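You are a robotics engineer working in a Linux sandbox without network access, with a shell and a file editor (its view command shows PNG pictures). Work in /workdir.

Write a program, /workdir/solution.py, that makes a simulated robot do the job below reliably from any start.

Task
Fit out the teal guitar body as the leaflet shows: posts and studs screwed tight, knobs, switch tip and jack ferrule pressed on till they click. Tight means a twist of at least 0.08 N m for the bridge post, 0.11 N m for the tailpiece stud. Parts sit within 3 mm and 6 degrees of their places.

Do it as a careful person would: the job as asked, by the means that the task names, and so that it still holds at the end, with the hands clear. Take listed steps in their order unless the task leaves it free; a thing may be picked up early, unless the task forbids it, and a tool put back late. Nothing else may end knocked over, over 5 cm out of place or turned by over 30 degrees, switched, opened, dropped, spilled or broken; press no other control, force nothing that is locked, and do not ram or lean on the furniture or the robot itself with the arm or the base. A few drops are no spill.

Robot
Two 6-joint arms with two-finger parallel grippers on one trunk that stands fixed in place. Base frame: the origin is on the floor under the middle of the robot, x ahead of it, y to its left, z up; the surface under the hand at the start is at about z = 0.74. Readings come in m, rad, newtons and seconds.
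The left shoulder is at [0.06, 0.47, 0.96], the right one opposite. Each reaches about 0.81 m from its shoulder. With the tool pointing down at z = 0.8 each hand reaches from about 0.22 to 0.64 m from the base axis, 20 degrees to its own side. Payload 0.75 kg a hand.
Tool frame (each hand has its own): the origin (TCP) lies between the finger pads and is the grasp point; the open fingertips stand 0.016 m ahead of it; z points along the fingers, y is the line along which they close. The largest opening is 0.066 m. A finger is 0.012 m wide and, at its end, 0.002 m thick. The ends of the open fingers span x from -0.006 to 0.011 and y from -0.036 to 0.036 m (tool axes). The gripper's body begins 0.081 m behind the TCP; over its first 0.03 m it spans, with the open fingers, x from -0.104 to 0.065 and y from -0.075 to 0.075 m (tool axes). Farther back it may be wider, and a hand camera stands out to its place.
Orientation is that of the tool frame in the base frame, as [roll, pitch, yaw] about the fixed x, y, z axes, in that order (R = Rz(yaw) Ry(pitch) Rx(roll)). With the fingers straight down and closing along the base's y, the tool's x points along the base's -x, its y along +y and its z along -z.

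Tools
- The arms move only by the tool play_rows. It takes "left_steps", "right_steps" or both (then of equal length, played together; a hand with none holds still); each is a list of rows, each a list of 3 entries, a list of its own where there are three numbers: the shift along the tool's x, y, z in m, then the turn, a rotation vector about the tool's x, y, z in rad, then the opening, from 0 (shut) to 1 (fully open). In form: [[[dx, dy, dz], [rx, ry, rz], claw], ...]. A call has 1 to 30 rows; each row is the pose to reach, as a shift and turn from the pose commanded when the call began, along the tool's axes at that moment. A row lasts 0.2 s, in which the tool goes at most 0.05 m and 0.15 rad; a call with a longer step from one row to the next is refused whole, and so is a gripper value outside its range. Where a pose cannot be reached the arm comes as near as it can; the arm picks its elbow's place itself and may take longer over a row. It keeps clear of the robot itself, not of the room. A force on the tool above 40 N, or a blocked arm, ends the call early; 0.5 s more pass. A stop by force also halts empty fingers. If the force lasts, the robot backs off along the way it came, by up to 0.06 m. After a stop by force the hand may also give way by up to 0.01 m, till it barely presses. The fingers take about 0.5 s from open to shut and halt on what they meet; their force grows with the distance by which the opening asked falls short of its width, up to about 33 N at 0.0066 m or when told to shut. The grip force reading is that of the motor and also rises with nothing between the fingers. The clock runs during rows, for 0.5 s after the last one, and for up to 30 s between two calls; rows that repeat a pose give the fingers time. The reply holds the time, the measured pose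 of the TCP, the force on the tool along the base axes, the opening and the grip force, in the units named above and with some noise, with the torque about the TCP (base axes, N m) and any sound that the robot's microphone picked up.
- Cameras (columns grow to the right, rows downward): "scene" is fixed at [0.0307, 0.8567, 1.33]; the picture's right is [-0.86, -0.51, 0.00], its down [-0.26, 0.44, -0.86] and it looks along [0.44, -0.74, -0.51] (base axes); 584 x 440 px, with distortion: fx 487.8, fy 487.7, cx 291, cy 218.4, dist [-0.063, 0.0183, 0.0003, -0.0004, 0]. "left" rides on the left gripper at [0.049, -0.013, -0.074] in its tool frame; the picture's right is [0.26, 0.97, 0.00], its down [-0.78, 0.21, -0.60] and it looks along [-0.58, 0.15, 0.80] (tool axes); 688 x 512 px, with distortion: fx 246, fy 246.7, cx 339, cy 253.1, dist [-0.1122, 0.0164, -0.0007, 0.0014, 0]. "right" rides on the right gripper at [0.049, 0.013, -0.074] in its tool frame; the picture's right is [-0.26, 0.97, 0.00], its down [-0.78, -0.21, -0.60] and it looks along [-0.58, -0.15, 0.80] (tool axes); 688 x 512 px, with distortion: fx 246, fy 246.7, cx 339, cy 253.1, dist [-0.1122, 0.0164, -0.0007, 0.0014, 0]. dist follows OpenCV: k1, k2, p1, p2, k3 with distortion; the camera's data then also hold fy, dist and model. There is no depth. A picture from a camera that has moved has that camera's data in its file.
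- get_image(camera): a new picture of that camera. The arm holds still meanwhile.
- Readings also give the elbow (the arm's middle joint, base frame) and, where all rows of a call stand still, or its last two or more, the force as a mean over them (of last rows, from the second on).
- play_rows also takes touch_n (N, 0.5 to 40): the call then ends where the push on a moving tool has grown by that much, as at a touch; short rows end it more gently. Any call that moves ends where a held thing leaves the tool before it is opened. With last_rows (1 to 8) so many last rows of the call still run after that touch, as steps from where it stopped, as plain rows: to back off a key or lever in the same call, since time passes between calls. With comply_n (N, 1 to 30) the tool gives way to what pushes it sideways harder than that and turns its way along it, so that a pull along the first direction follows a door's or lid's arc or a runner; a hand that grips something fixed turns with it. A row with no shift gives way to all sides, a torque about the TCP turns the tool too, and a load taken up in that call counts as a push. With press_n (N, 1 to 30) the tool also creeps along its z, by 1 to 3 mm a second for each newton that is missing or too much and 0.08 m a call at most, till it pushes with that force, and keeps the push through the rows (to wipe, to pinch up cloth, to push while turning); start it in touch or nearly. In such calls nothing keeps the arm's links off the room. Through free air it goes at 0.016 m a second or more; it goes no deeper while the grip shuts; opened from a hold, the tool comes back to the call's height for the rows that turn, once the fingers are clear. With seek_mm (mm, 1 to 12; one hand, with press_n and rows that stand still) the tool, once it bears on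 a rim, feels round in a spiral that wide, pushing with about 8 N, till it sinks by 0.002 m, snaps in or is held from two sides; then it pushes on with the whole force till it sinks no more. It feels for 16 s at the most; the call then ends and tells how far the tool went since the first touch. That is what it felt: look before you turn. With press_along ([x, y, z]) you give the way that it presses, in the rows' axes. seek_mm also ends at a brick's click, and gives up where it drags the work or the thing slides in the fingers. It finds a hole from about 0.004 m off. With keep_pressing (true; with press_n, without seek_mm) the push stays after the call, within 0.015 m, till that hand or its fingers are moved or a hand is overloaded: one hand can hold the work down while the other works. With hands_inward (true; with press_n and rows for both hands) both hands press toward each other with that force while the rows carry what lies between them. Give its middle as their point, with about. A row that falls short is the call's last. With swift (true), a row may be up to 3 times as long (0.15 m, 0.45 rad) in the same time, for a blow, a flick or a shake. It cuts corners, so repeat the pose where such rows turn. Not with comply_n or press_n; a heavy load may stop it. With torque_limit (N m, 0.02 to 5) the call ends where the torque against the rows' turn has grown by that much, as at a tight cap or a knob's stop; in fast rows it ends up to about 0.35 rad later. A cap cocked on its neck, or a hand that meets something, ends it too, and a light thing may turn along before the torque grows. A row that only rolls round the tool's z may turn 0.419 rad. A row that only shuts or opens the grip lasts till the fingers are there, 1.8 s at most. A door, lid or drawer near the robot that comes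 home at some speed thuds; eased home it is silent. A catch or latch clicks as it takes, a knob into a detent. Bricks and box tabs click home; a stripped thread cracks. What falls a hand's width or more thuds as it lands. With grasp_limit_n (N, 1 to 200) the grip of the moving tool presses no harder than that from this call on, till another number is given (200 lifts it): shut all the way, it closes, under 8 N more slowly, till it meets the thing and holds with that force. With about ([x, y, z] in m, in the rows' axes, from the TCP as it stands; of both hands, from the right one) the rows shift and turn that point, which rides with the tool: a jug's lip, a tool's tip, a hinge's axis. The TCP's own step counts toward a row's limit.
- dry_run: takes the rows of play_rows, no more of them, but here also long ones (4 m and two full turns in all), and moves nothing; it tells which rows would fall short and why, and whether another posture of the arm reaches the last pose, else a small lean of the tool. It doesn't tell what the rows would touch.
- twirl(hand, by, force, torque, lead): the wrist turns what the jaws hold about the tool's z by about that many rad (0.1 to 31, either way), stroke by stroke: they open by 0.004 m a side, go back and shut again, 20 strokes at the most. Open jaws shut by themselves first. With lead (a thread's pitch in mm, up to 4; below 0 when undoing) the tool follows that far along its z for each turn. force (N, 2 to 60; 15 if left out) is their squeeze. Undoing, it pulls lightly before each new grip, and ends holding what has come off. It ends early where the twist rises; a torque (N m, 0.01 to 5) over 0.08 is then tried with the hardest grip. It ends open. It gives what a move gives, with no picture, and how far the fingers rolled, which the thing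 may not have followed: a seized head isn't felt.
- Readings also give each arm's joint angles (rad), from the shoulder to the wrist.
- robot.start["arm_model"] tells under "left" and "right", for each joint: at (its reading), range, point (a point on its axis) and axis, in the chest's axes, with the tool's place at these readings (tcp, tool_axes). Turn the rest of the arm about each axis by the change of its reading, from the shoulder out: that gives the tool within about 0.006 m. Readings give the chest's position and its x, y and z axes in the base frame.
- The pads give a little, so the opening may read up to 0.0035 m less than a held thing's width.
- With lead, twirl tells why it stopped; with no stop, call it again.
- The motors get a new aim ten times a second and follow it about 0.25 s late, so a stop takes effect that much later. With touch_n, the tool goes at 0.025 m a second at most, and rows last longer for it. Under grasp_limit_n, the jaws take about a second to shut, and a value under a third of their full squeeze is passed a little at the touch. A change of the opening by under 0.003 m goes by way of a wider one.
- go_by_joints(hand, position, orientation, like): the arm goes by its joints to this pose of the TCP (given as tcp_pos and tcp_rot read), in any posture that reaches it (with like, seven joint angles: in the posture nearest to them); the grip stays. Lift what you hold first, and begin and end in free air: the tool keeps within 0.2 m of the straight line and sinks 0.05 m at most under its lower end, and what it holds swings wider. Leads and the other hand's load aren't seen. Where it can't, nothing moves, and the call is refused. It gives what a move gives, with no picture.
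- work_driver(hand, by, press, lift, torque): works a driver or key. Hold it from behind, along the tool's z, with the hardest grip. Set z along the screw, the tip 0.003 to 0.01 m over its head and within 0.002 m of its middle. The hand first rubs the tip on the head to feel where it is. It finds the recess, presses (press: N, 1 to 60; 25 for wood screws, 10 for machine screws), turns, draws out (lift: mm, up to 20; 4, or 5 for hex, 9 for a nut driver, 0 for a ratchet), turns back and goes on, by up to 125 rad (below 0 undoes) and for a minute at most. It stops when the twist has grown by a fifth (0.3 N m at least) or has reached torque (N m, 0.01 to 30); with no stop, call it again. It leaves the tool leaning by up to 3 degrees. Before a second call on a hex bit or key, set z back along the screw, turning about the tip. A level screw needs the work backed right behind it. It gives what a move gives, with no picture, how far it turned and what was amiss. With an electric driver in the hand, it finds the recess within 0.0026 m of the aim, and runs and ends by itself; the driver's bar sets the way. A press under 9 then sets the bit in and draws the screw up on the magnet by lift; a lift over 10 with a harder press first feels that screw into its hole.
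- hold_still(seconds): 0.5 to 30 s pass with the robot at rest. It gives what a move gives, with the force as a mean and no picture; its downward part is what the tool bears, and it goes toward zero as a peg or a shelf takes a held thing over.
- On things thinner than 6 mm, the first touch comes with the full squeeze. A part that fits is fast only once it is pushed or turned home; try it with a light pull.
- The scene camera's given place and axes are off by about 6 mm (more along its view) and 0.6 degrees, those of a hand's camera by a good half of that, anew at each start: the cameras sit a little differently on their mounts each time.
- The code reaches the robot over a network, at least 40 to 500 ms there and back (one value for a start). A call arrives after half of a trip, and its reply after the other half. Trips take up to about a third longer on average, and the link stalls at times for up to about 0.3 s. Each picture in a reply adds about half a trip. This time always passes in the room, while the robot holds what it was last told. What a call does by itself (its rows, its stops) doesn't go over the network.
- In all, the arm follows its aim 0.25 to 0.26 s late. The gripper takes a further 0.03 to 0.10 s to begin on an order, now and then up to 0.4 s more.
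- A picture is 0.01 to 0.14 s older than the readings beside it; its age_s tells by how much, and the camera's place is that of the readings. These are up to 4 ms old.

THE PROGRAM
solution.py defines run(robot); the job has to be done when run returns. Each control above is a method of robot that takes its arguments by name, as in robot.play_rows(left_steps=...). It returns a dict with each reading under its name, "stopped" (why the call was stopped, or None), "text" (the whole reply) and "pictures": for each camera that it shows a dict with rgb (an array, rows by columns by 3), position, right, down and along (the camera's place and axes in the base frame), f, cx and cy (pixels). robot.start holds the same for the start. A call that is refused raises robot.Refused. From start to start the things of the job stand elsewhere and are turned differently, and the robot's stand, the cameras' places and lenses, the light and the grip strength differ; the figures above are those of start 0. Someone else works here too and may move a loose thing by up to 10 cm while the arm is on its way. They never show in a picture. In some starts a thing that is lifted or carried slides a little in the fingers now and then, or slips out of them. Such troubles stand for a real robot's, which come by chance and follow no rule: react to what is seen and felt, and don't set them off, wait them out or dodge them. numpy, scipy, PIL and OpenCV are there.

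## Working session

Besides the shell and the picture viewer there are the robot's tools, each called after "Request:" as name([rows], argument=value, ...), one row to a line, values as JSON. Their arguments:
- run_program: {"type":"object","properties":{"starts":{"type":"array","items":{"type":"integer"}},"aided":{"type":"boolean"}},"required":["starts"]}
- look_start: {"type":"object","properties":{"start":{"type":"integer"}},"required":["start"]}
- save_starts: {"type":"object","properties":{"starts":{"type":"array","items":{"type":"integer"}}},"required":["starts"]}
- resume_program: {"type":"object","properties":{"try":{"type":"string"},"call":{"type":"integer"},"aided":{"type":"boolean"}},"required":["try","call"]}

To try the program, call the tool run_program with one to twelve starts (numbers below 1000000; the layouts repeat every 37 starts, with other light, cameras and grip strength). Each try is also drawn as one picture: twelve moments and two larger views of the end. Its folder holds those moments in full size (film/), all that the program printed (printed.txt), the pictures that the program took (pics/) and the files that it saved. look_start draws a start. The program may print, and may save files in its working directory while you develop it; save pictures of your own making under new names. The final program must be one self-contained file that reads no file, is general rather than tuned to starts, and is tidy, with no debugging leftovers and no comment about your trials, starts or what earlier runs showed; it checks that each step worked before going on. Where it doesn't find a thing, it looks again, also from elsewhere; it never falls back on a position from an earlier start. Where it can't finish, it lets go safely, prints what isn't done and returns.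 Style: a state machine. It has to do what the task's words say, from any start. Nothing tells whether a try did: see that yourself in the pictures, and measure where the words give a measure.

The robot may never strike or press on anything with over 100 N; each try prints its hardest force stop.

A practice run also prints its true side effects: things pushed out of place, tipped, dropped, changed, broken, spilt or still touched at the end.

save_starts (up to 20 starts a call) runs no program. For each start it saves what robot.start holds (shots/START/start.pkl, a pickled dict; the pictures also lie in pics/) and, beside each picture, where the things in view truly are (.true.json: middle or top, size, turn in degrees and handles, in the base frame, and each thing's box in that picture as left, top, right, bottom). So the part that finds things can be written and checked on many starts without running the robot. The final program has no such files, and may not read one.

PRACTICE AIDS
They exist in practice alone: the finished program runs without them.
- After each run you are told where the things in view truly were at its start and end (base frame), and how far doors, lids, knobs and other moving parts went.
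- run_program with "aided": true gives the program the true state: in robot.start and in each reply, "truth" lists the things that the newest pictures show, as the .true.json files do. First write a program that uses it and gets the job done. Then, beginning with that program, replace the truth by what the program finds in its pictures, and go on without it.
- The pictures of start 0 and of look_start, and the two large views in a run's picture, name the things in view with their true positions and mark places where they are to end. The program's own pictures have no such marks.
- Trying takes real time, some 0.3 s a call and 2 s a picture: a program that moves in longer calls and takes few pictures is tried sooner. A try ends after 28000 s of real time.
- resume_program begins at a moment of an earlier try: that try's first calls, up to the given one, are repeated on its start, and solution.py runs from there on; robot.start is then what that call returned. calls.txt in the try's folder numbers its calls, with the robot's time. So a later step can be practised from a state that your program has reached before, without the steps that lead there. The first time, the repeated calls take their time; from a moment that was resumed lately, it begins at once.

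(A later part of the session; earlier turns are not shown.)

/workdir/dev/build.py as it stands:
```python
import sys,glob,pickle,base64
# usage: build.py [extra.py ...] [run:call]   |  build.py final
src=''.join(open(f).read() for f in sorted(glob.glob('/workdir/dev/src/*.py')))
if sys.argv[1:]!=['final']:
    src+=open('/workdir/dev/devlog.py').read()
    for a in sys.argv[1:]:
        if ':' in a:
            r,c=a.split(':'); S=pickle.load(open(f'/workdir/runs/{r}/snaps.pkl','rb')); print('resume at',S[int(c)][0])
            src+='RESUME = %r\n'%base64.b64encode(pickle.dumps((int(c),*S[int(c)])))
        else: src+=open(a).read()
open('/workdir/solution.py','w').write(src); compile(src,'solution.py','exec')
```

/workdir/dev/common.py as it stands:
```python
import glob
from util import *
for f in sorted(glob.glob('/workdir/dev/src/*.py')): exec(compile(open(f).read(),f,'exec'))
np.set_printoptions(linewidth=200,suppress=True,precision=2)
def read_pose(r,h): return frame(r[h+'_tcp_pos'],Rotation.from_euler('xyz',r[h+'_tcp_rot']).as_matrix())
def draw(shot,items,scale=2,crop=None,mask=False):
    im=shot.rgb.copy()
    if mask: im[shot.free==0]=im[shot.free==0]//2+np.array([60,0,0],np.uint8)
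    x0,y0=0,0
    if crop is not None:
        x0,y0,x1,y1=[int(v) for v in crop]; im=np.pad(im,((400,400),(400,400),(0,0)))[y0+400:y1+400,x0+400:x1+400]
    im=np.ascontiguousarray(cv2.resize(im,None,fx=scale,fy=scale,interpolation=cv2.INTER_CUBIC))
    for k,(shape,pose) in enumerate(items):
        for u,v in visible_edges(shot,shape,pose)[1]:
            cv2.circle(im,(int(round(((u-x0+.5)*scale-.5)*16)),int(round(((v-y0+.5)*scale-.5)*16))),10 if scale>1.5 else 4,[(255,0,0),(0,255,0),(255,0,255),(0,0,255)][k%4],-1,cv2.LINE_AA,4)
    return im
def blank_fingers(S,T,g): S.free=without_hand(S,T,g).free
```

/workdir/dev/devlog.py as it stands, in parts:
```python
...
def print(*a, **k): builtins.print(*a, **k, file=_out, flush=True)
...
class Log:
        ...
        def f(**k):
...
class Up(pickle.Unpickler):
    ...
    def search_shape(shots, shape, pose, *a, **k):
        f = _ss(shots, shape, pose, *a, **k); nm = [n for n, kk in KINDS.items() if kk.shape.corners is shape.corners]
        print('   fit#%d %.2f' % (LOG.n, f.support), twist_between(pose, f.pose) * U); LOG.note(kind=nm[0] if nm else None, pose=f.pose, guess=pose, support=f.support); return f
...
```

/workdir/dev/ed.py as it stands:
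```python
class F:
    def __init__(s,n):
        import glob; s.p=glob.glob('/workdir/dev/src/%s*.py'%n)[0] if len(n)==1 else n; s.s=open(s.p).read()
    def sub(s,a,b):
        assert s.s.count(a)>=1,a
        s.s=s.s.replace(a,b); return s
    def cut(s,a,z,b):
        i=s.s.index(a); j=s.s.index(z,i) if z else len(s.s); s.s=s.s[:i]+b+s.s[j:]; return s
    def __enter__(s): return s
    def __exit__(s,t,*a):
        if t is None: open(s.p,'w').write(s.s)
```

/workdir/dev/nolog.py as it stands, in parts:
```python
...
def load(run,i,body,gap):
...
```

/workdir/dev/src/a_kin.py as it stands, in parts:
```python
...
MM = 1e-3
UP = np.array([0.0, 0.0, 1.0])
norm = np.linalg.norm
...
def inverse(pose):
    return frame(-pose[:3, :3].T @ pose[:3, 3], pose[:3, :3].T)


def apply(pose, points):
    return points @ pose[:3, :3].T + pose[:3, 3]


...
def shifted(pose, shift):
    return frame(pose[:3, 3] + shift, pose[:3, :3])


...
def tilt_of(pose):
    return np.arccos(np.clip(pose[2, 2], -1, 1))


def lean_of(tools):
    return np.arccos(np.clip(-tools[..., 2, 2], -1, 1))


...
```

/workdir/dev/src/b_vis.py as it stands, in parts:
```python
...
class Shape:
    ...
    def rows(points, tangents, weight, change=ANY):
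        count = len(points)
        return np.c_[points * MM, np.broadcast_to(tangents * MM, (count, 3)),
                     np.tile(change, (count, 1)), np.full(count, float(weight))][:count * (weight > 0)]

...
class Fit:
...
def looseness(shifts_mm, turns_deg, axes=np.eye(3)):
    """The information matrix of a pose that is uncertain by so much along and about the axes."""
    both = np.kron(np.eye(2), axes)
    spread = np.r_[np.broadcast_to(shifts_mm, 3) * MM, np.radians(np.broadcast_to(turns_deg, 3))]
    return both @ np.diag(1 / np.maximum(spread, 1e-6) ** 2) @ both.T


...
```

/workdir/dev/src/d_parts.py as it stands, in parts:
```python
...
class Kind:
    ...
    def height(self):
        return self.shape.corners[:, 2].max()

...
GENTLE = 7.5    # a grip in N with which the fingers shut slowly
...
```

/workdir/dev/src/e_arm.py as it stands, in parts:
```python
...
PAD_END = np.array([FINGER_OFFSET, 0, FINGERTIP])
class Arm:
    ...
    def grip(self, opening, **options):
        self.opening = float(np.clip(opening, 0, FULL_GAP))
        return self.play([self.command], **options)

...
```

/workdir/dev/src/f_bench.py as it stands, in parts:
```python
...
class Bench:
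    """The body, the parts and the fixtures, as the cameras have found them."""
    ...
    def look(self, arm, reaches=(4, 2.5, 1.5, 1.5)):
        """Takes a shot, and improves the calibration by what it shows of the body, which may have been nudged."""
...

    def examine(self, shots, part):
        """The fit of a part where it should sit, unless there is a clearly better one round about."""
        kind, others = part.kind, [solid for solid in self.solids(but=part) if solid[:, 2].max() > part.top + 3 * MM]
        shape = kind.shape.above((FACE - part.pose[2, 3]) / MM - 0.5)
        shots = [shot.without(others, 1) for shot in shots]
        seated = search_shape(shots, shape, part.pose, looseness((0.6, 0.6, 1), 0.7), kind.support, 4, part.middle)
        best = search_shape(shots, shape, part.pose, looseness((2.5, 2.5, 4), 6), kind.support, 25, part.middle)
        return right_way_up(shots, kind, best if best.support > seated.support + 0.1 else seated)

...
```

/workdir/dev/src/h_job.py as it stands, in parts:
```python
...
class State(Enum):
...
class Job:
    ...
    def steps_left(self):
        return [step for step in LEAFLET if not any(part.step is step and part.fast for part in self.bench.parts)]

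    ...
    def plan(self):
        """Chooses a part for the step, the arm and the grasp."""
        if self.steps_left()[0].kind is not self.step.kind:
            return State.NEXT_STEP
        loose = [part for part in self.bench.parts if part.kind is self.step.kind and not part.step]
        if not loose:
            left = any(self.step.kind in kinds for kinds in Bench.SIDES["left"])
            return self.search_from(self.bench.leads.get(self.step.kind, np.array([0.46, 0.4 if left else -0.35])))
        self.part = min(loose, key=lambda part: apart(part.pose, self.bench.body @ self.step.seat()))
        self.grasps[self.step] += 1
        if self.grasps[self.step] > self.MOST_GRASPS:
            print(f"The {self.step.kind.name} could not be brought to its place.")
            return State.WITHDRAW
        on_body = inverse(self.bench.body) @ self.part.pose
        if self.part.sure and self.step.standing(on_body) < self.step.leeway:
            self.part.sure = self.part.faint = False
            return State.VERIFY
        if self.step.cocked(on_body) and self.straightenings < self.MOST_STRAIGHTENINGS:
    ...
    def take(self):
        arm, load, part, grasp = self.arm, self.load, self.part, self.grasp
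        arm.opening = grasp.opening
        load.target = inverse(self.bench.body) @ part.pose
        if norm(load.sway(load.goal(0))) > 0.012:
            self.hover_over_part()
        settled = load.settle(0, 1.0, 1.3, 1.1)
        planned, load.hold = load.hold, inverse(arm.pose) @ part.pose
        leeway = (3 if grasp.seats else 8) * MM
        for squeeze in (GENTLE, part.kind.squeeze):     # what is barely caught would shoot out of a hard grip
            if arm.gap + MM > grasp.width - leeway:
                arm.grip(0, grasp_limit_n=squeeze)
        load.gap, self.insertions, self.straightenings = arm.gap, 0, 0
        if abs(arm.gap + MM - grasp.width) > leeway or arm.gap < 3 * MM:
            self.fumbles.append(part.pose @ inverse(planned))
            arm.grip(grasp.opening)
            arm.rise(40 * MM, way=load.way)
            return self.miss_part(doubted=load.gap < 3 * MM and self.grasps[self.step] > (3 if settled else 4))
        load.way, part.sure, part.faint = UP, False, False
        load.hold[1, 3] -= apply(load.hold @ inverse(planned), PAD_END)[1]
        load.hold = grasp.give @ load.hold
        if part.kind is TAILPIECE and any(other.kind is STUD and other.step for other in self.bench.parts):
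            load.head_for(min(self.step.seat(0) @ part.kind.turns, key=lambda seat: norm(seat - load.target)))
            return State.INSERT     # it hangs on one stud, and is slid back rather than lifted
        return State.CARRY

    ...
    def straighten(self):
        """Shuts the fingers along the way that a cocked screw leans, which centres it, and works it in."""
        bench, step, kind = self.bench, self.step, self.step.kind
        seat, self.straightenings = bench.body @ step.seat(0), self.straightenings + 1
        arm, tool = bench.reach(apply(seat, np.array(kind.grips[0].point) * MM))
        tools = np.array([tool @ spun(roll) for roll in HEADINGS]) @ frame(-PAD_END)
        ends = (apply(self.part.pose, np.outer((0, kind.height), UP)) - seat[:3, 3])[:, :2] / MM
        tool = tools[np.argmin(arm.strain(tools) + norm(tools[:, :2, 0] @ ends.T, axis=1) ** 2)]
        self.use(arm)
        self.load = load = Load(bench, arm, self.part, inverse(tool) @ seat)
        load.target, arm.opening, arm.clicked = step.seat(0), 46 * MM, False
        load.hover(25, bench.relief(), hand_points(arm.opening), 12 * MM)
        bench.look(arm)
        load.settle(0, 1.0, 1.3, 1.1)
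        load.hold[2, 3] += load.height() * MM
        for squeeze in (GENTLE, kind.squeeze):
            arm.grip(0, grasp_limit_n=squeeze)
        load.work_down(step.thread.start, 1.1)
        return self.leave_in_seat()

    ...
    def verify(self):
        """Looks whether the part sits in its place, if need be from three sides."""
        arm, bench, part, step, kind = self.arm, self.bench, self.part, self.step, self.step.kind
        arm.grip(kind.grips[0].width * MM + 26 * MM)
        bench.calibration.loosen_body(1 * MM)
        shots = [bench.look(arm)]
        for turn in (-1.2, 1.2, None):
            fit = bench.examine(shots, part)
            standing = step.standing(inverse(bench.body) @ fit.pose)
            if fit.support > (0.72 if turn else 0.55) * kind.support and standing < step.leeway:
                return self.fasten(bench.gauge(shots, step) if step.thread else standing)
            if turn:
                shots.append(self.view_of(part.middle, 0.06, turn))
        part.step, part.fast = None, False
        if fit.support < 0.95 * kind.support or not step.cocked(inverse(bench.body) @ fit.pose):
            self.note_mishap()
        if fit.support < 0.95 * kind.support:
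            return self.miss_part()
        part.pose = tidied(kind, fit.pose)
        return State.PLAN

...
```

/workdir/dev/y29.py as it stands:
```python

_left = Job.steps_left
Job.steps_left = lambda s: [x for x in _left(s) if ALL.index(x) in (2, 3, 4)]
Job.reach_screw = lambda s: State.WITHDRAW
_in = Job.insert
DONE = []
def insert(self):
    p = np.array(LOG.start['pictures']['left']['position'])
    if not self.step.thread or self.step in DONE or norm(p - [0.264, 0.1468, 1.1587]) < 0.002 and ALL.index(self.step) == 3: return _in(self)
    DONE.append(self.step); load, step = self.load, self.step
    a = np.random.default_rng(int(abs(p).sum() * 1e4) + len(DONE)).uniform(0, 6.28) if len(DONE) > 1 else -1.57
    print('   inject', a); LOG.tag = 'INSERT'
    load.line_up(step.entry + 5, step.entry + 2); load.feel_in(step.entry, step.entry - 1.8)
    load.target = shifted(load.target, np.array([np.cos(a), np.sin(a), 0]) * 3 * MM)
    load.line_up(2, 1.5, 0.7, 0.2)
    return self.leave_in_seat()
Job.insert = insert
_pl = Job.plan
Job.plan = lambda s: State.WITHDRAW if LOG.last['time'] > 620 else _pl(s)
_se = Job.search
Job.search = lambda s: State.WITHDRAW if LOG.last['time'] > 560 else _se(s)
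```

```bash
cd /workdir/dev; sed -n '/^STEP 3/,/SEARCH #180/p' ../runs/039_start200/out.txt | sed -n '1,/SEARCH #180/p' | cut -c1-190 | tail -75; sed -n 80,140p devlog.py | cut -c1-330
```

```text
STEP 3 tailpiece stud #130 t274
 PLAN #130 t274
   plan right cost 4.1 gcost 0.0 lean 0 seats 1 [ 0.  0. 20.] places 18 width 17
 APPROACH #132 t279
    travel#133 [-2.2 -0.1 -0.1] gap 40.6
   fit#134 0.83 [ 0.9  1.  -0.1  0.  -0.2  0. ]
 TAKE #134 t282
    sink[9.] [ 1.6  0.   8.9 -0.1] F [2 1 3]
    sink[4.] [ 0.6 -0.1  3.7 -0.2] F [0 0 3]
    sink[0.2] [ 0.3 -0.3 -0.1 -0.1] F [2 1 4]
    settled#137 True
    gap 16.1 6.5
    gap 15.5 23.1
 CARRY #139 t289
   dest 0 [366.7  -4.  785. ] tilt 0 lean 0 cost 0.0 stretch 0.566
    travel#140 [ 0.4 -1.8  0.8] gap 15.5
   cal#141 [ 0.4 -0.8 -0.6]
   fit#141 0.84 [-0.1 -0.2  1.9  1.1 -1.2 -0.1]
   inspect True [-0.8 -0.4 -0.   0.  -0.1 -0. ]
 SET_DOWN #141 t294
    sink[5.] [0.7 1.  3.2 0.3] F [1 2 2]
    sink[2.] [-0.1  0.3  0.9 -0.1] F [2 3 2]
    sink[-0.7] [-0.1  0.7 -0.7 -0.3] F [1 2 3]
 PLAN #147 t301
   plan left cost 0.1 gcost 0.0 lean 0 seats 1 [ 0.  0. 20.] places 18 width 17
 APPROACH #149 t305
    travel#150 [-0.5 -0.  -1.4] gap 41.2
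   cal#151 [ 0.1  0.5 -0.1]
   fit#151 0.89 [-1.  -1.8 -0.1 -0.1  0.2  0. ]
 TAKE #151 t309
    sink[9.] [ 2.  -0.8 11.5  0.3] F [ 1 -1  2]
    sink[4.] [-0.8 -0.4  3.4 -0.2] F [-2  4  1]
    sink[0.2] [-0.8 -0.5  1.2 -0.2] F [ 1 -1  2]
    sink[0.2] [-0.4  0.9 -0.9  0.2] F [-3  6  1]
    settled#155 True
    gap 16.1 6.0
    gap 15.5 24.8
 CARRY #157 t317
   dest 1 [497.3 231.5 773.1] tilt 0 lean 0 cost 0.2 stretch 0.503
    travel#158 [-1.9  0.  -2.4] gap 15.5
   cal#159 [ 0.  -0.1 -0.2]
   fit#159 0.71 [-1.1  0.2  0.8  0.3  1.4 -0.1]
   inspect True [-1.2  0.3 -0.1 -0.   0.  -0.2]
 INSERT #159 t321
    sink[9.6] [ 2.7  0.1 11.5  0.2] F [ 0 -2  2]
    sink[6.6] [ 0.8 -0.4  7.4 -0.1] F [0 0 2]
    stir[4.6 1.9 1.1 1. ] [-1.2  0.5  2.5  0. ] F [2 0 8]
    stir[2.4 1.9 1.9 2. ] [ 1.2  0.2  1.7 -0. ] F [1 0 7]
    stir[ 1.7 -3.3  1.1  2.5] [ 2.7 -0.4  1.1 -0.1] F [ 3 -1 10]
    stir[ 1.1 -3.9  2.   3.5] [ 2.2 -0.3  0.1  0.1] F [ 1  1 10]
    stir[ 0.1 -4.3  2.   3.5] [ 2.8 -0.5 -0.2  0.1] F [ 6 -2 12]
    stir[-0.2 -4.3  2.9  4.5] [-0.8  2.2 -5.   0.1] F [ 3 -1  9]
 VERIFY #170 t342
   cal#172 [ 0.2 -0.   0.1]
   fit#172 0.43 [ 0.4  0.5  0.3 -0.2  0.1  0. ]
   fit#172 0.61 [ 2.5  2.6 -5.8  3.5 10.8  0.9]
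   cal#176 [-0.2  0.2 -0.2]
   fit#176 0.34 [ 0.3  0.5  0.5 -0.3 -0.1  0. ]
   fit#176 0.51 [ 2.4  2.7 -5.2  3.2 10.1 -2.9]
   cal#180 [ 0.1 -0.  -0. ]
   fit#180 0.33 [ 0.5  0.5  0.4 -0.2 -0.4 -0. ]
   fit#180 0.47 [ 3.2  2.3 -5.   2.5  8.2  0.8]
 SEARCH #180 t354
    wrap(Route, 'first_grasp', lambda s, r, fu: print('   plan', r[0].name, 'cost %.1f gcost %.1f lean %.0f seats %d' % (r[2], r[1].cost, lean(r[1].tool), r[1].seats), apply(r[1].tool, PAD_END) / MM, 'places', len(s.stages), 'width %.0f' % (r[1].width / MM)))
    def dest(s, r, arm, hold, seats):
        P = r[0].pose @ r[1]; print('   dest', int(r[0] is s.seat), P[:3, 3] / MM, 'tilt %.0f lean %.0f cost %.1f stretch %.3f' % (np.degrees(tilt_of(P)), lean(P @ inverse(hold)), s.ease(arm, r[0], r[1][None], inverse(hold), arm.gap + SPARE)[0], arm.linkage.stretch(P @ inverse(hold))))
    wrap(Route, 'destination', dest)
    def show(tag): return lambda s, r, *a, **k: print('    %s%s' % (tag, np.array(a, float)), (s.error() * U)[[0, 1, 2, 5]], 'F', s.arm.reading('contact_force').round().astype(int))
    wrap(Load, 'sink', show('sink')); wrap(Load, 'stir', show('stir'))
    wrap(Load, 'settle', lambda s, r, *a: print('    settled#%d' % LOG.n, r))
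    _insp = Load.inspect
    def inspect(s):
        h = s.hold; r = _insp(s); print('   inspect', r, twist_between(h, s.hold) * U); return r
    Load.inspect = inspect
    wrap(Arm, 'roll', lambda s, r, a, *aa, **k: print('    roll#%d %.2f' % (LOG.n, a), not r, (JOB.load.error() * U)[:3], 'tip', -s.miss(JOB.load.goal(JOB.load.level), FINGERTIP * UP)[:3] / MM, 'lvl %.1f gap %.1f lag %.1f T %.2f' % (JOB.load.level, s.gap / MM, rot_vector((inverse(s.read()) @ s.command)[:3, :3])[2] * 1e3, s.readi
    wrap(Arm, 'grip', lambda s, r, o, **k: o < MM and print('    gap %.1f' % (s.gap / MM), s.reading('grip_force')))
    wrap(Arm, 'travel', lambda s, r, goal, *a: print('    travel#%d' % LOG.n, s.miss(goal)[:3] / MM, 'gap %.1f' % (s.gap / MM)))
def run(robot):
    global LOG
    LOG = Log(robot); t = time.time(); hooks(); job = None
    try:
        if RESUME:
            LOG.n0, st, blob = pickle.loads(base64.b64decode(RESUME)); job = Up(io.BytesIO(zlib.decompress(blob))).load()
            job.bench.readings.update({k: v for k, v in robot.start.items() if k != 'pictures'}); resumed(job)
            if st not in ('NEXT_STEP', 'PLAN', 'SEARCH', 'RECHECK', 'SCRUTINISE', 'WITHDRAW'): job.route = Route(job.bench, job.part, job.step)
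            job.run(State[st])
        else: job = Job(LOG); job.run()
    except Exception: print(traceback.format_exc()[-1500:]); builtins.print(traceback.format_exc()[-400:])
    finally:
        LOG.save(); m = 'calls %d pics %d sim %.0f wall %.0f cpu %.0f mem %d left %s' % (LOG.n, LOG.npic, LOG.last['time'], time.time() - t, time.process_time(), __import__('resource').getrusage(0).ru_maxrss // 1024, [ALL.index(s) for s in job.steps_left()] if job else '?'); print(m); builtins.print(m)
def resumed(job): pass
TN = {'amber knob': 'volume knob', 'black knob': 'tone knob', 'bridge': 'guitar bridge', 'silver pickup': 'neck pickup', 'black pickup': 'bridge pickup', 'pickguard': 'white pickguard'}
def truth(job, c=None):
    c = c or (job.bench.body @ job.step.seat())[:2, 3]; n = job.step.kind.name
    T = [t for l in LOG.L[:-4:-1] for t in l['reply'].get('truth') or [] if t['name'] == TN.get(n, n) and norm(np.array(t['centre'][:2]) - c) < .025]
    return 'yaw %d tilt %d foot %d' % (T[0]['yaw'], T[0]['tilt'], T[0]['foot_top_z'][0] * 1e3 + .5) if T else ''
```

```bash
cd /workdir/dev; python3 - <<'E'
import pickle,numpy as np
L=pickle.load(open('/workdir/runs/039_start200/log.pkl','rb'))
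for l in L:
    if 130<l['n']<182:
        r=l['reply']
        if l['name']=='get_image':
            print(l['n'],l['tag'],[(t['name'][-5:],t['centre'],t['size']) for t in r['truth'] if 'tailpiece' in t['name'] and t['centre'][1]>-.1])
        elif l['n']>148: print(l['n'],l['tag'],r['left_finger_gap'],r['left_grip_force'],r['left_contact_force'],r['left_tcp_pos'])
E
grep -n "squeeze" src/d_parts.py
```

```text
134 APPROACH [('piece', [0.463, 0.226, 0.79], [0.018, 0.102, 0.012])]
141 CARRY [('piece', [0.463, 0.226, 0.79], [0.018, 0.102, 0.012]), (' stud', [0.372, -0.008, 0.809], [0.017, 0.017, 0.031])]
149 PLAN 0.0437 0.1 [2.0, -1.1, -0.3] [0.3256, 0.3712, 0.9404]
150 APPROACH 0.0412 0.0 [-1.0, 2.1, 1.5] [0.3706, -0.0162, 0.8498]
151 APPROACH [('piece', [0.463, 0.226, 0.79], [0.018, 0.102, 0.012]), (' stud', [0.371, -0.009, 0.799], [0.017, 0.017, 0.031])]
152 TAKE 0.0282 0.0 [0.8, -0.7, 2.4] [0.3711, -0.0187, 0.8332]
153 TAKE 0.0282 0.1 [-2.4, 4.4, 1.1] [0.3688, -0.0184, 0.8251]
154 TAKE 0.0282 0.1 [0.8, -0.6, 1.7] [0.3688, -0.0184, 0.823]
155 TAKE 0.0282 0.1 [-3.3, 5.9, 1.3] [0.3691, -0.0172, 0.8207]
156 TAKE 0.0161 6.0 [-3.9, 6.4, 1.2] [0.369, -0.0165, 0.8184]
157 TAKE 0.0155 24.8 [-2.9, 3.2, 1.9] [0.3693, -0.0164, 0.8184]
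158 CARRY 0.0155 25.2 [0.2, 0.3, 1.2] [0.5079, 0.2227, 0.836]
159 CARRY [('piece', [0.463, 0.226, 0.79], [0.018, 0.102, 0.012]), (' stud', [0.506, 0.226, 0.818], [0.017, 0.017, 0.031])]
160 INSERT 0.0155 25.2 [0.4, -1.5, 2.0] [0.5073, 0.2229, 0.8315]
161 INSERT 0.0155 24.6 [0.2, -0.1, 2.5] [0.5059, 0.2225, 0.8274]
162 INSERT 0.0155 25.3 [2.3, 0.1, 8.1] [0.5042, 0.2233, 0.8224]
163 INSERT 0.0155 25.1 [1.3, -0.4, 7.2] [0.5063, 0.2231, 0.8217]
164 INSERT 0.0155 24.5 [2.8, -0.9, 9.9] [0.5076, 0.2227, 0.8212]
165 INSERT 0.0155 24.9 [1.1, 0.6, 10.2] [0.5074, 0.2229, 0.8202]
166 INSERT 0.0155 24.7 [6.5, -2.0, 11.7] [0.5079, 0.2228, 0.8199]
167 INSERT 0.0155 25.4 [3.0, -1.0, 9.0] [0.5047, 0.225, 0.8149]
168 INSERT 0.0155 24.8 [0.7, -0.7, -0.6] [0.5046, 0.2251, 0.8152]
169 INSERT 0.0264 0.1 [4.2, -1.8, -0.2] [0.5056, 0.2254, 0.8154]
170 INSERT 0.0264 0.1 [1.8, -1.5, -4.8] [0.5041, 0.2256, 0.842]
171 VERIFY 0.0434 0.0 [5.1, -2.4, -3.8] [0.5044, 0.2253, 0.8434]
172 VERIFY [('piece', [0.454, 0.228, 0.79], [0.018, 0.102, 0.012]), (' stud', [0.506, 0.228, 0.793], [0.017, 0.017, 0.031])]
173 VERIFY 0.0434 0.1 [1.4, -0.1, -4.7] [0.5034, 0.2258, 0.852]
174 VERIFY 0.0434 0.1 [8.2, -4.8, -3.2] [0.5031, 0.223, 0.8558]
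175 VERIFY 0.0434 0.0 [7.9, -3.4, -3.2] [0.503, 0.223, 0.856]
176 VERIFY [('piece', [0.454, 0.228, 0.79], [0.018, 0.102, 0.012]), (' stud', [0.506, 0.228, 0.793], [0.017, 0.017, 0.031])]
177 VERIFY 0.0434 0.1 [0.4, -0.2, -3.7] [0.5023, 0.2235, 0.8564]
178 VERIFY 0.0434 0.1 [-6.3, 3.6, 1.3] [0.5043, 0.2227, 0.8568]
179 VERIFY 0.0434 0.1 [-7.7, 4.0, -0.4] [0.5045, 0.2227, 0.8566]
180 VERIFY [('piece', [0.454, 0.228, 0.79], [0.018, 0.102, 0.012]), (' stud', [0.506, 0.228, 0.793], [0.017, 0.017, 0.031])]
181 SEARCH 0.066 0.1 [1.4, -0.9, -4.7] [0.5036, 0.2231, 0.8719]
24:    squeeze: float = 200        # the hardest grip in N; a thin part would spring from a full one
176:              shelf=TABLE + 16 * MM, squeeze=GENTLE)
```

```bash
cd /workdir/dev; python3 - <<'E'
import pickle,numpy as np,glob
from scipy.spatial.transform import Rotation as R
np.set_printoptions(linewidth=220,precision=1,suppress=True)
for d in sorted(glob.glob('/workdir/runs/03[69]_*')):
    L=pickle.load(open(d+'/log.pkl','rb')); out=[]; 
    for i,l in enumerate(L):
        if l['tag']=='TAKE' and l['args'].get('grasp_limit_n')==7.5 and L[i-1]['args'].get('grasp_limit_n')!=7.5 and 'grasp_limit_n' in L[i+1]['args']:
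            h='left' if 'left_steps' in l['args'] else 'right'
            Rm=R.from_euler('xyz',l['before'][h+'_tcp_rot']).as_matrix()
            dd=(np.array(L[i+1]['reply'][h+'_tcp_pos'])-l['before'][h+'_tcp_pos'])*1e3
            out.append((dd[2],(dd*[1,1,0])@Rm[:,0],L[i+1]['reply'][h+'_grip_force']))
    o=np.array(out); print(d[-12:],'grip %.0f'%np.median(o[:,2]),'dz',np.percentile(o[:,0],[0,10,50,90,100]),'dx',np.percentile(o[:,1],[0,10,50,90,100]), o[:,0] if '039' in d else '')
E
sed -n '/STEP 3/,/SEARCH #132/p' ../runs/039_start604/out.txt | sed -n '1,/SEARCH #132/p' | tail -32 | cut -c1-150; grep -A3 "SCRUTINISE" ../runs/039_start{604,200}/out.txt | grep -c . ; grep -h -B1 -A3 "weigh.*t1[015] " ../runs/039_start{604,200,34}/out.txt | grep -A3 "weigh.*t1[015] " | cut -c1-170 | head -50
```

```text
036_start151 grip 27 dz [-3.6 -2.3 -1.   0.   0.1] dx [-0.5 -0.1  0.4  1.8  2.1] 
036_start152 grip 20 dz [-4.2 -1.8 -0.5  0.   0.2] dx [-2.3 -0.8  0.4  1.1  2.1] 
036_start158 grip 29 dz [-4.  -2.  -0.7  0.   0.2] dx [-1.5 -0.4  0.2  1.1  1.6] 
036_start161 grip 32 dz [-5.3 -3.3 -0.4  0.1  0.2] dx [-1.7 -0.8  0.2  1.4  1.8] 
036_start164 grip 23 dz [-2.9 -1.9 -0.4  0.1  0.6] dx [-0.4 -0.2  0.1  1.1  2.2] 
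036_start166 grip 23 dz [-4.1 -1.8 -0.7  0.1  0.4] dx [-2.2 -0.7  0.2  1.   2. ] 
036_start167 grip 32 dz [-1.7 -1.1 -0.4 -0.2  0.2] dx [-1.  -0.8  0.2  1.3  1.7] 
036_start175 grip 21 dz [-3.7 -2.7 -0.9 -0.2  0.5] dx [-1.7 -0.9  0.2  1.5  2.1] 
036_start179 grip 22 dz [-3.2 -2.7 -0.9 -0.4 -0.3] dx [0.2 0.2 0.5 0.7 0.7] 
036_start180 grip 30 dz [-4.  -2.2 -0.8 -0.1  0.3] dx [-1.8 -0.2  0.5  1.6  1.9] 
039_start200 grip 25 dz [-2.5 -2.4 -0.9 -0.6 -0.2] dx [-0.2  0.   0.4  0.8  0.8] [-0.2 -2.5 -0.8 -1.  -2.3 -0.9 -0.9]
/039_start34 grip 30 dz [-2.5 -1.7 -0.9 -0.3 -0.2] dx [-0.3 -0.1  0.1  0.5  0.9] [-0.5 -0.4 -1.  -0.9 -0.2 -1.2 -2.5]
/039_start51 grip 24 dz [-2.  -1.6 -0.1  0.2  0.3] dx [-0.7 -0.6 -0.3  1.   1.3] [ 0.3 -2.  -0.1]
039_start604 grip 33 dz [-3.5 -2.9 -0.7 -0.5 -0.3] dx [0.2 0.3 0.4 1.8 2.4] [-0.3 -2.5 -0.7 -3.5 -1.1 -0.6 -0.6]
    gap 15.2 32.9
 CARRY #108 t231
   dest 1 [458.5 219.9 773.1] tilt 0 lean 0 cost 0.2 stretch 0.476
    travel#109 [-1.8  0.  -2.1] gap 15.2
   cal#110 [ 0.  -0.1 -0.4]
   fit#110 0.71 [ 2.7 -0.4  2.5 -0.2 -2.6  2. ]
   inspect True [-2.7  0.4 -2.5 -0.5 -2.6 -2. ]
   dest 1 [458.5 219.9 773.1] tilt 0 lean 3 cost 0.6 stretch 0.482
    travel#111 [-0.7  1.5 -1.5] gap 15.2
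   cal#112 [-0.3  0.  -0. ]
   fit#112 0.72 [-0.9  0.2 -1.1 -0.1  4.1  0.1]
   inspect True [ 0.  -0.1 -0.   0.   0.   0.1]
 INSERT #112 t238
   inject -1.57
    sink[9.6] [ 0.9 -1.7 11.6 -0.4] F [-1  0  3]
    sink[6.6] [ 1.  -0.7  7.3 -0. ] F [ 0 -1  3]
    stir[4.6 2.3 1.1 1. ] [-1.3  0.9 -0.1  0.4] F [0 0 3]
    sink[2.] [ 0.9  0.8 -0.3  0.4] F [-1  1  1]
    sink[1.5] [-0.2  1.  -0.1 -0. ] F [-1  1  0]
    sink[0.7] [-1.  -0.  -0.2 -0.1] F [0 0 2]
    sink[0.2] [-1.3 -0.1 -0.2 -0.1] F [-5  3  1]
 VERIFY #122 t251
   cal#124 [-0.1  0.1  0. ]
   fit#124 0.29 [-0.2 -0.6  0.1 -0.2  0.3  0. ]
   fit#124 0.61 [ 6.2  0.7 -4.9  3.4  8.6  4.8]
   cal#128 [-0.   0.2  0.1]
   fit#128 0.28 [-0.3 -0.6  0.6  0.3 -0.4  0.4]
   fit#128 0.36 [  3.1  -6.2  -8.2 -17.   -9.6  -6.5]
   cal#132 [ 0.1 -0.3 -0.4]
   fit#132 0.23 [-0.4 -0.7  0.8  0.2 -0.3  0. ]
   fit#132 0.38 [  3.5   2.4  -8.4   7.1 -10.9   5.6]
 SEARCH #132 t265
34
   weigh#192 e12/0.49(412,219,790)t10 e8/0.42(412,221,790)t23 yaw 90 tilt 0 foot 784
   fit#192 0.47 [-0.1  0.5 -0.1  0.1  0.2 -0.6]
 PLAN #192 t399
   plan left cost 0.1 gcost 0.0 lean 0 seats 1 [0.  0.  2.5] places 54 width 18
--
   weigh#273 e15/0.58(416,215,790)t11 e13/0.54(416,215,789)t15 e12/0.51(416,216,786)t164 yaw 82 tilt 0 foot 784
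 SCRUTINISE #273 t547
   cal#278 [-0.  -0.1  0.2]
   cal#282 [-0.3 -0.  -0.2]
--
   weigh#286 e13/0.52(417,216,790)t11 e11/0.47(416,214,791)t22 yaw 82 tilt 0 foot 784
   fit#286 0.52 [-0.2 -0.6 -0.   0.1  0.2 -0.2]
 PLAN #286 t594
   plan left cost 0.1 gcost 0.0 lean 0 seats 1 [0.  0.  2.5] places 54 width 18
--
   weigh#240 e12/0.49(447,232,790)t11 e11/0.48(447,234,791)t18 e8/0.43(448,232,789)t148 yaw 92 tilt 0 foot 784
   fit#240 0.52 [-0.1  0.5  0.3  0.1  0.4 -0.2]
 PLAN #240 t476
   plan left cost 0.1 gcost 0.0 lean 0 seats 1 [0.  0.  2.5] places 54 width 18
--
   weigh#296 e11/0.48(462,130,789)t15 e10/0.45(462,128,790)t13 e10/0.47(463,129,788)t169 yaw -92 tilt 0 foot 784
   fit#296 0.49 [ 0.  -0.4  1.   0.1  0.1 -0.1]
 PLAN #296 t594
   plan left cost 0.1 gcost 0.0 lean 0 seats 1 [0.  0.  2.5] places 54 width 18
```

```bash
cd /workdir/dev; cat > t35.py <<'E'
from common import *
import pickle
TN = {'amber knob': 'volume knob', 'black knob': 'tone knob', 'bridge': 'guitar bridge', 'silver pickup': 'neck pickup', 'black pickup': 'bridge pickup', 'pickguard': 'white pickguard'}
KINDS = {k.name: k for gs in Bench.SIDES.values() for ks in gs for k in ks}; rows={}
for d in sorted(glob.glob('/workdir/runs/03[3-9]_*/log.pkl')):
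    L=pickle.load(open(d,'rb'))
    for i,l in enumerate(L[:-5]):
        if l['tag']=='TAKE' and l['args'].get('grasp_limit_n')==7.5 and L[i-1]['args'].get('grasp_limit_n')!=7.5 and 'grasp_limit_n' in L[i+1]['args']:
            h='left' if 'left_steps' in l['args'] else 'right'
            A=read_pose(l['before'],h); B=read_pose(L[i+1]['reply'],h); dd=(apply(B,PAD_END)-apply(A,PAD_END))/MM
            im=next((x for x in L[i+2:i+7] if x['name']=='get_image' and x['tag']=='CARRY'),None)
            if not im or 'truth' not in im['reply']: continue
            N=[n for n in im['notes'] if 'parts' in n]
            if not N: continue
            N=N[0]; T=N['T']; nm,P,_=min(N['parts'],key=lambda p:norm(apply(p[1],KINDS[p[0]].middle)-apply(T,PAD_END))+p[2]); c=apply(P,KINDS[nm].middle)
            t=[t for t in im['reply']['truth'] if t['name']==TN.get(nm,nm) and norm(np.array(t['centre'])-c)<.012]
            if t and tilt_of(P)<.1: rows.setdefault(nm,[]).append((dd[2],(t[0]['centre'][2]-c[2])/MM,np.degrees(lean_of(A)),h=='left',dd@A[:3,1]))
allr=[]
for nm,r in rows.items():
    r=np.array(r); k=np.polyfit(r[:,0],r[:,1],1); allr.append(r[:,:2]-r[:,:2].mean(0))
    print('%-15s n%3d mean dz %.1f sd %.1f err %.1f sd %.2f slope %.2f icpt %.1f sd(1) %.2f sd(.7) %.2f'%(nm,len(r),r[:,0].mean(),r[:,0].std(),r[:,1].mean(),r[:,1].std(),*k,(r[:,1]+r[:,0]).std(),(r[:,1]+.7*r[:,0]).std()))
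r=np.vstack(allr); print(np.polyfit(*r.T,1),r[:,1].std(),(r[:,1]+r[:,0]).std())
E
python3 t35.py
```

```text
black pickup    n 25 mean dz -0.8 sd 0.8 err -1.2 sd 1.69 slope -1.62 icpt -2.5 sd(1) 1.19 sd(.7) 1.31
tailpiece       n 60 mean dz -0.9 sd 1.1 err -0.5 sd 1.52 slope -0.96 icpt -1.4 sd(1) 1.13 sd(.7) 1.16
bridge post     n 77 mean dz -1.1 sd 1.1 err 0.4 sd 1.28 slope -0.79 icpt -0.5 sd(1) 0.98 sd(.7) 0.95
tailpiece stud  n 88 mean dz -1.3 sd 1.2 err 0.4 sd 1.57 slope -1.09 icpt -1.0 sd(1) 0.92 sd(.7) 1.02
bridge          n 33 mean dz -0.7 sd 0.7 err 0.3 sd 1.00 slope -0.31 icpt 0.0 sd(1) 1.10 sd(.7) 1.01
silver pickup   n 22 mean dz -0.6 sd 1.0 err 1.0 sd 2.03 slope -1.52 icpt -0.0 sd(1) 1.45 sd(.7) 1.58
pickup ring     n 48 mean dz -0.6 sd 0.6 err -1.0 sd 1.58 slope -1.12 icpt -1.7 sd(1) 1.42 sd(.7) 1.44
pickguard       n 24 mean dz -1.3 sd 1.3 err 0.4 sd 1.52 slope -1.01 icpt -0.9 sd(1) 0.83 sd(.7) 0.92
switch washer   n 34 mean dz -0.4 sd 0.6 err -0.6 sd 0.72 slope -0.72 icpt -0.9 sd(1) 0.61 sd(.7) 0.59
black knob      n 34 mean dz -0.7 sd 0.8 err -0.5 sd 0.91 slope -0.97 icpt -1.2 sd(1) 0.52 sd(.7) 0.56
amber knob      n 34 mean dz -0.9 sd 0.7 err -0.3 sd 0.61 slope -0.69 icpt -0.9 sd(1) 0.44 sd(.7) 0.38
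switch tip      n  9 mean dz -1.6 sd 1.7 err 0.2 sd 1.56 slope -0.78 icpt -1.0 sd(1) 0.96 sd(.7) 0.89
[-0.97  0.  ] 1.382556729253358 1.0079413346339672
```

```bash
cd /workdir/dev; cat > e95.py <<'E'
from ed import *
with F('f') as f:
    f.sub('''    def examine(self, shots, part):
        """The fit of a part where it should sit, unless there is a clearly better one round about."""
''','''    def examine(self, shots, part, hint):
        """The fit of a part where it should sit, unless there is a clearly better one round about or at a hint."""
''')
    f.sub('''        best = search_shape(shots, shape, part.pose, looseness((2.5, 2.5, 4), 6), kind.support, 25, part.middle)
''','''        best = max((search_shape(shots, shape, guess, looseness((2.5, 2.5, 4), 6), kind.support, tries, part.middle)
                    for guess, tries in ((part.pose, 25), (hint, 2))), key=lambda fit: fit.support)
''')
with F('h') as f:
    f.sub('''        shots = [bench.look(arm)]
        for turn in (-1.2, 1.2, None):
            fit = bench.examine(shots, part)
''','''        shots, fit = [bench.look(arm)], Fit(part.pose)
        for turn in (-1.2, 1.2, None):
            fit = bench.examine(shots, part, fit.pose)
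''')
    f.sub('''        planned, load.hold = load.hold, inverse(arm.pose) @ part.pose
        leeway = (3 if grasp.seats else 8) * MM
''','''        planned, tool, leeway = load.hold, arm.pose, (3 if grasp.seats else 8) * MM
''')
    f.sub('''        load.hold[1, 3] -= apply(''','''        sag = max(0, (tool - arm.pose)[2, 3] - 0.8 * MM)    # the hand may sink as it shuts
        load.hold = inverse(shifted(tool, -sag * UP)) @ part.pose
        load.hold[1, 3] -= apply(''')
    f.sub('''        load.hold[2, 3] += load.height() * MM
        for squeeze in (GENTLE, kind.squeeze):
            arm.grip(0, grasp_limit_n=squeeze)
''','''        for squeeze in (GENTLE, kind.squeeze):
            arm.grip(0, grasp_limit_n=squeeze)
        load.hold[2, 3] += load.height() * MM
''')
    f.sub('''        if self.steps_left()[0].kind is not self.step.kind:
            return State.NEXT_STEP
        loose = [part for part in self.bench.parts if part.kind is self.step.kind and not part.step]
''','''        loose = [part for part in self.bench.parts if part.kind is self.step.kind and not part.step]
        if self.steps_left()[0].kind is not self.step.kind:
            for part in loose:
                part.sure = False   # it may get pushed while the earlier step is made good
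            return State.NEXT_STEP
''')
E
PYTHONPATH=. python3 e95.py; awk 'length>120{print FILENAME": "FNR": "length}' src/*.py; sed -i 's/> 620/> 480/; s/> 560/> 400/' y29.py; python3 build.py y29.py
```

```text
(no output)
```

Request:
run_program(starts=[200,301], aided=true)

```text
start 200: the program ran to its end; ended at 362 s after 203 calls; force stops 0; side effects: none; picture: runs/040_start200/film.png
truly, at the start (base frame, m): neck pickup middle [0.328, -0.149, 0.752], turned -53.0 degrees; pickup ring middle [0.437, -0.149, 0.744], turned -70.0 degrees; bridge pickup middle [0.43, -0.332, 0.752], turned -74.0 degrees; pickup ring middle [0.478, -0.258, 0.744], turned -80.0 degrees; guitar bridge middle [0.532, -0.352, 0.746], turned 179.0 degrees; tailpiece middle [0.339, -0.246, 0.746], turned -103.0 degrees; white pickguard middle [0.573, 0.475, 0.758], turned -90.0 degrees; switch washer middle [0.498, 0.53, 0.757], turned -90.0 degrees; bridge post middle [0.346, -0.31, 0.754], turned -83.0 degrees; tailpiece stud middle [0.346, -0.37, 0.755], turned 112.0 degrees; bridge post middle [0.515, -0.181, 0.754], turned 141.0 degrees; tailpiece stud middle [0.484, -0.429, 0.755], turned -13.0 degrees; volume knob middle [0.372, 0.383, 0.747], turned 61.0 degrees; volume knob middle [0.304, 0.437, 0.747], turned 91.0 degrees; tone knob middle [0.375, 0.431, 0.747], turned 2.0 degrees; tone knob middle [0.366, 0.499, 0.747], turned 30.0 degrees
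truly, at the end (base frame, m): neck pickup middle [0.328, -0.149, 0.752], turned -53.0 degrees; pickup ring middle [0.437, -0.149, 0.744], turned -70.0 degrees; bridge pickup middle [0.43, -0.332, 0.752], turned -74.0 degrees; pickup ring middle [0.478, -0.258, 0.744], turned -80.0 degrees; guitar bridge middle [0.532, -0.352, 0.746], turned 179.0 degrees; tailpiece middle [0.462, 0.227, 0.79], turned -90.0 degrees; white pickguard middle [0.573, 0.475, 0.758], turned -90.0 degrees; switch washer middle [0.498, 0.53, 0.757], turned -90.0 degrees; bridge post middle [0.346, -0.31, 0.754], turned -83.0 degrees; tailpiece stud middle [0.504, 0.226, 0.796], turned -139.0 degrees; bridge post middle [0.515, -0.181, 0.754], turned 141.0 degrees; tailpiece stud middle [0.422, 0.226, 0.796], turned 45.0 degrees; volume knob middle [0.372, 0.383, 0.747], turned 61.0 degrees; volume knob middle [0.304, 0.437, 0.747], turned 91.0 degrees; tone knob middle [0.375, 0.431, 0.747], turned 2.0 degrees; tone knob middle [0.366, 0.499, 0.747], turned 30.0 degrees
calls 203 pics 38 sim 362 wall 314 cpu 81 mem 292 left [3, 4]

start 301: the program ran to its end; ended at 385 s after 231 calls; force stops 0; side effects: none; picture: runs/040_start301/film.png
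truly, at the start (base frame, m): neck pickup middle [0.337, -0.193, 0.752], turned -91.0 degrees; pickup ring middle [0.578, -0.443, 0.744], turned -137.0 degrees; bridge pickup middle [0.723, -0.279, 0.752], turned 140.0 degrees; pickup ring middle [0.449, -0.194, 0.744], turned 93.0 degrees; guitar bridge middle [0.342, -0.297, 0.746], turned -12.0 degrees; tailpiece middle [0.325, -0.401, 0.746], turned 65.0 degrees; white pickguard middle [0.589, 0.431, 0.758], turned -91.0 degrees; switch washer middle [0.515, 0.488, 0.757], turned -91.0 degrees; bridge post middle [0.467, -0.301, 0.754], turned -109.0 degrees; tailpiece stud middle [0.492, -0.237, 0.755], turned 17.0 degrees; bridge post middle [0.286, -0.339, 0.754], turned 117.0 degrees; tailpiece stud middle [0.392, -0.311, 0.755], turned 44.0 degrees; volume knob middle [0.267, 0.166, 0.747], turned -99.0 degrees; volume knob middle [0.298, 0.401, 0.747], turned -133.0 degrees; tone knob middle [0.409, 0.565, 0.747], turned -150.0 degrees; tone knob middle [0.433, 0.517, 0.747], turned -12.0 degrees
truly, at the end (base frame, m): neck pickup middle [0.337, -0.193, 0.752], turned -91.0 degrees; pickup ring middle [0.578, -0.443, 0.744], turned -137.0 degrees; bridge pickup middle [0.723, -0.279, 0.752], turned 140.0 degrees; pickup ring middle [0.449, -0.194, 0.744], turned 93.0 degrees; guitar bridge middle [0.342, -0.297, 0.746], turned -12.0 degrees; tailpiece middle [0.463, 0.176, 0.79], turned -90.0 degrees; white pickguard middle [0.589, 0.431, 0.758], turned -91.0 degrees; switch washer middle [0.515, 0.488, 0.757], turned -91.0 degrees; bridge post middle [0.467, -0.301, 0.754], turned -109.0 degrees; tailpiece stud middle [0.504, 0.176, 0.796], turned 106.0 degrees; bridge post middle [0.286, -0.339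, 0.754], turned 117.0 degrees; tailpiece stud middle [0.422, 0.176, 0.796], turned 135.0 degrees; volume knob middle [0.267, 0.166, 0.747], turned -99.0 degrees; volume knob middle [0.298, 0.401, 0.747], turned -133.0 degrees; tone knob middle [0.409, 0.565, 0.747], turned -150.0 degrees; tone knob middle [0.433, 0.517, 0.747], turned -12.0 degrees
calls 231 pics 43 sim 385 wall 374 cpu 137 mem 292 left [3, 4]
```

```bash
cd /workdir/dev; python3 s.py 040; for s in 200 301; do sed -n '/^STEP 3/,$p' ../runs/040_start$s/out.txt | grep -E "stir|INSERT|STRAI|inspect" | cut -c1-120; echo; done
```

```text
== 040_start200
survey body [456.1 181.8 785. -89.7]
2 #46 R12f D L0> I V79,80,80,
3 #89 R0ff D L0>> I V76,81,81,
4 #131 R0ff D L0> I @@ V53,82,54,36,73,71,28,74,74, STRAIGHTEN(stir4) V79,80,80,
3 #201 R W | calls 203 pics 38 sim 362 wall 314 cpu 81 mem 292 left [3, 4]
== 040_start301
survey body [465.8 124.6 785. -90.4]
2 #46 R4(f16) S#48 SC:e19/0.65t2=t0 R4f D L4> I V81,81,81,
3 #118 R0f D L0> I @@ V38,68,68,32,69,68,25,70,71, STRAIGHTEN V78,81,81,
4 #186 R0f D L0>? I @@(stir4) V60,65,57,
3 #229 R W | calls 231 pics 43 sim 385 wall 374 cpu 137 mem 292 left [3, 4]
   inspect True [-1.9 -0.5 -1.   0.5 -2.3  0.2]
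   inspect True [ 0.   0.1 -0.   0.  -0.   0. ]
   inspect True [-1.  -0.  -0.1  0.5  2.5  0.1]
   inspect True [-0.  0. -0.  0.  0. -0.]
 INSERT #121 t228
    stir[4.6 1.9 1.1 1. ] [-0.1  1.2  3.5  0.1] F [-1  1  8]
    stir[2.4 1.9 1.9 2. ] [-1.3  0.5 -1.4 -0. ] F [-2  2  2]
    stir[-1.4 -4.3  1.1  2.5] [-0.5  0.4 -5.  -0.1] F [ 1  0 10]
   inspect True [-0.9 -0.3 -1.3  0.3 -2.6  0.1]
   inspect True [ 0.   0.   0.   0.  -0.   0.1]
   inspect True [ 0.5 -0.1  0.  -0.1 -0.2 -0. ]
 INSERT #165 t300
    stir[4.6 2.3 1.1 1. ] [-1.9 -0.2 -0.  -0. ] F [ 2 -2  2]
 STRAIGHTEN #185 t325
    stir[-0.  -4.3  1.1  2.5] [ 0.3 -0.3 -0.4  0. ] F [-2  1 16]
    stir[-0.4 -4.3  2.   3.5] [ 0.3 -0.5 -1.   0. ] F [-4  3 15]
    stir[-1.  -4.3  2.9  4.5] [ 0.1 -0.8 -2.3  0.1] F [-5  3 13]
    stir[-2.3 -4.3  2.9  4.5] [ 0.2 -0.9 -3.1 -0.2] F [-2  1 10]

   inspect True [-0.9 -0.2 -0.   0.   0.   0. ]
   inspect True [ 1.3  0.2  0.  -0.1 -0.  -0. ]
 INSERT #152 t275
    stir[4.6 2.3 1.1 1. ] [-1.9  0.3  0.5 -0. ] F [ 2 -2  2]
 STRAIGHTEN #172 t297
    stir[-0.  -4.3  1.1  2.5] [ 0.2  0.4 -3.4  0.2] F [0 1 9]
    stir[-3.4 -4.3  1.1  2.5] [ 0.2  0.5 -3.5  0.1] F [0 0 9]
   inspect True [-1.  -0.2 -0.  -0.   0.   0. ]
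   inspect False [0. 0. 0. 0. 0. 0.]
 INSERT #214 t362
    stir[4.6 2.3 1.1 1. ] [-0.5  0.6  4.   0.1] F [-5  3  7]
    stir[2.8 2.3 1.9 2. ] [ 0.7 -0.4  3.7  0.3] F [ 1  1 10]
    stir[2.8 2.3 2.7 3. ] [ 0.5 -0.5  3.7  0.2] F [ 0  1 11]
    stir[2.8 2.3 3.5 3. ] [-2.6  0.4 -1.8 -0.2] F [-2  1  0]
```

```bash
cd /workdir/dev; python3 build.py final; cp -r src old/src_041; cp ../solution.py old/solution_041.py; grep -c "LOG\|pickle\|inject" ../solution.py; awk 'length>120' ../solution.py | wc -l; diff old/solution_038.py ../solution.py | grep -c '^[<>]'
```

```text
0
0
72
```

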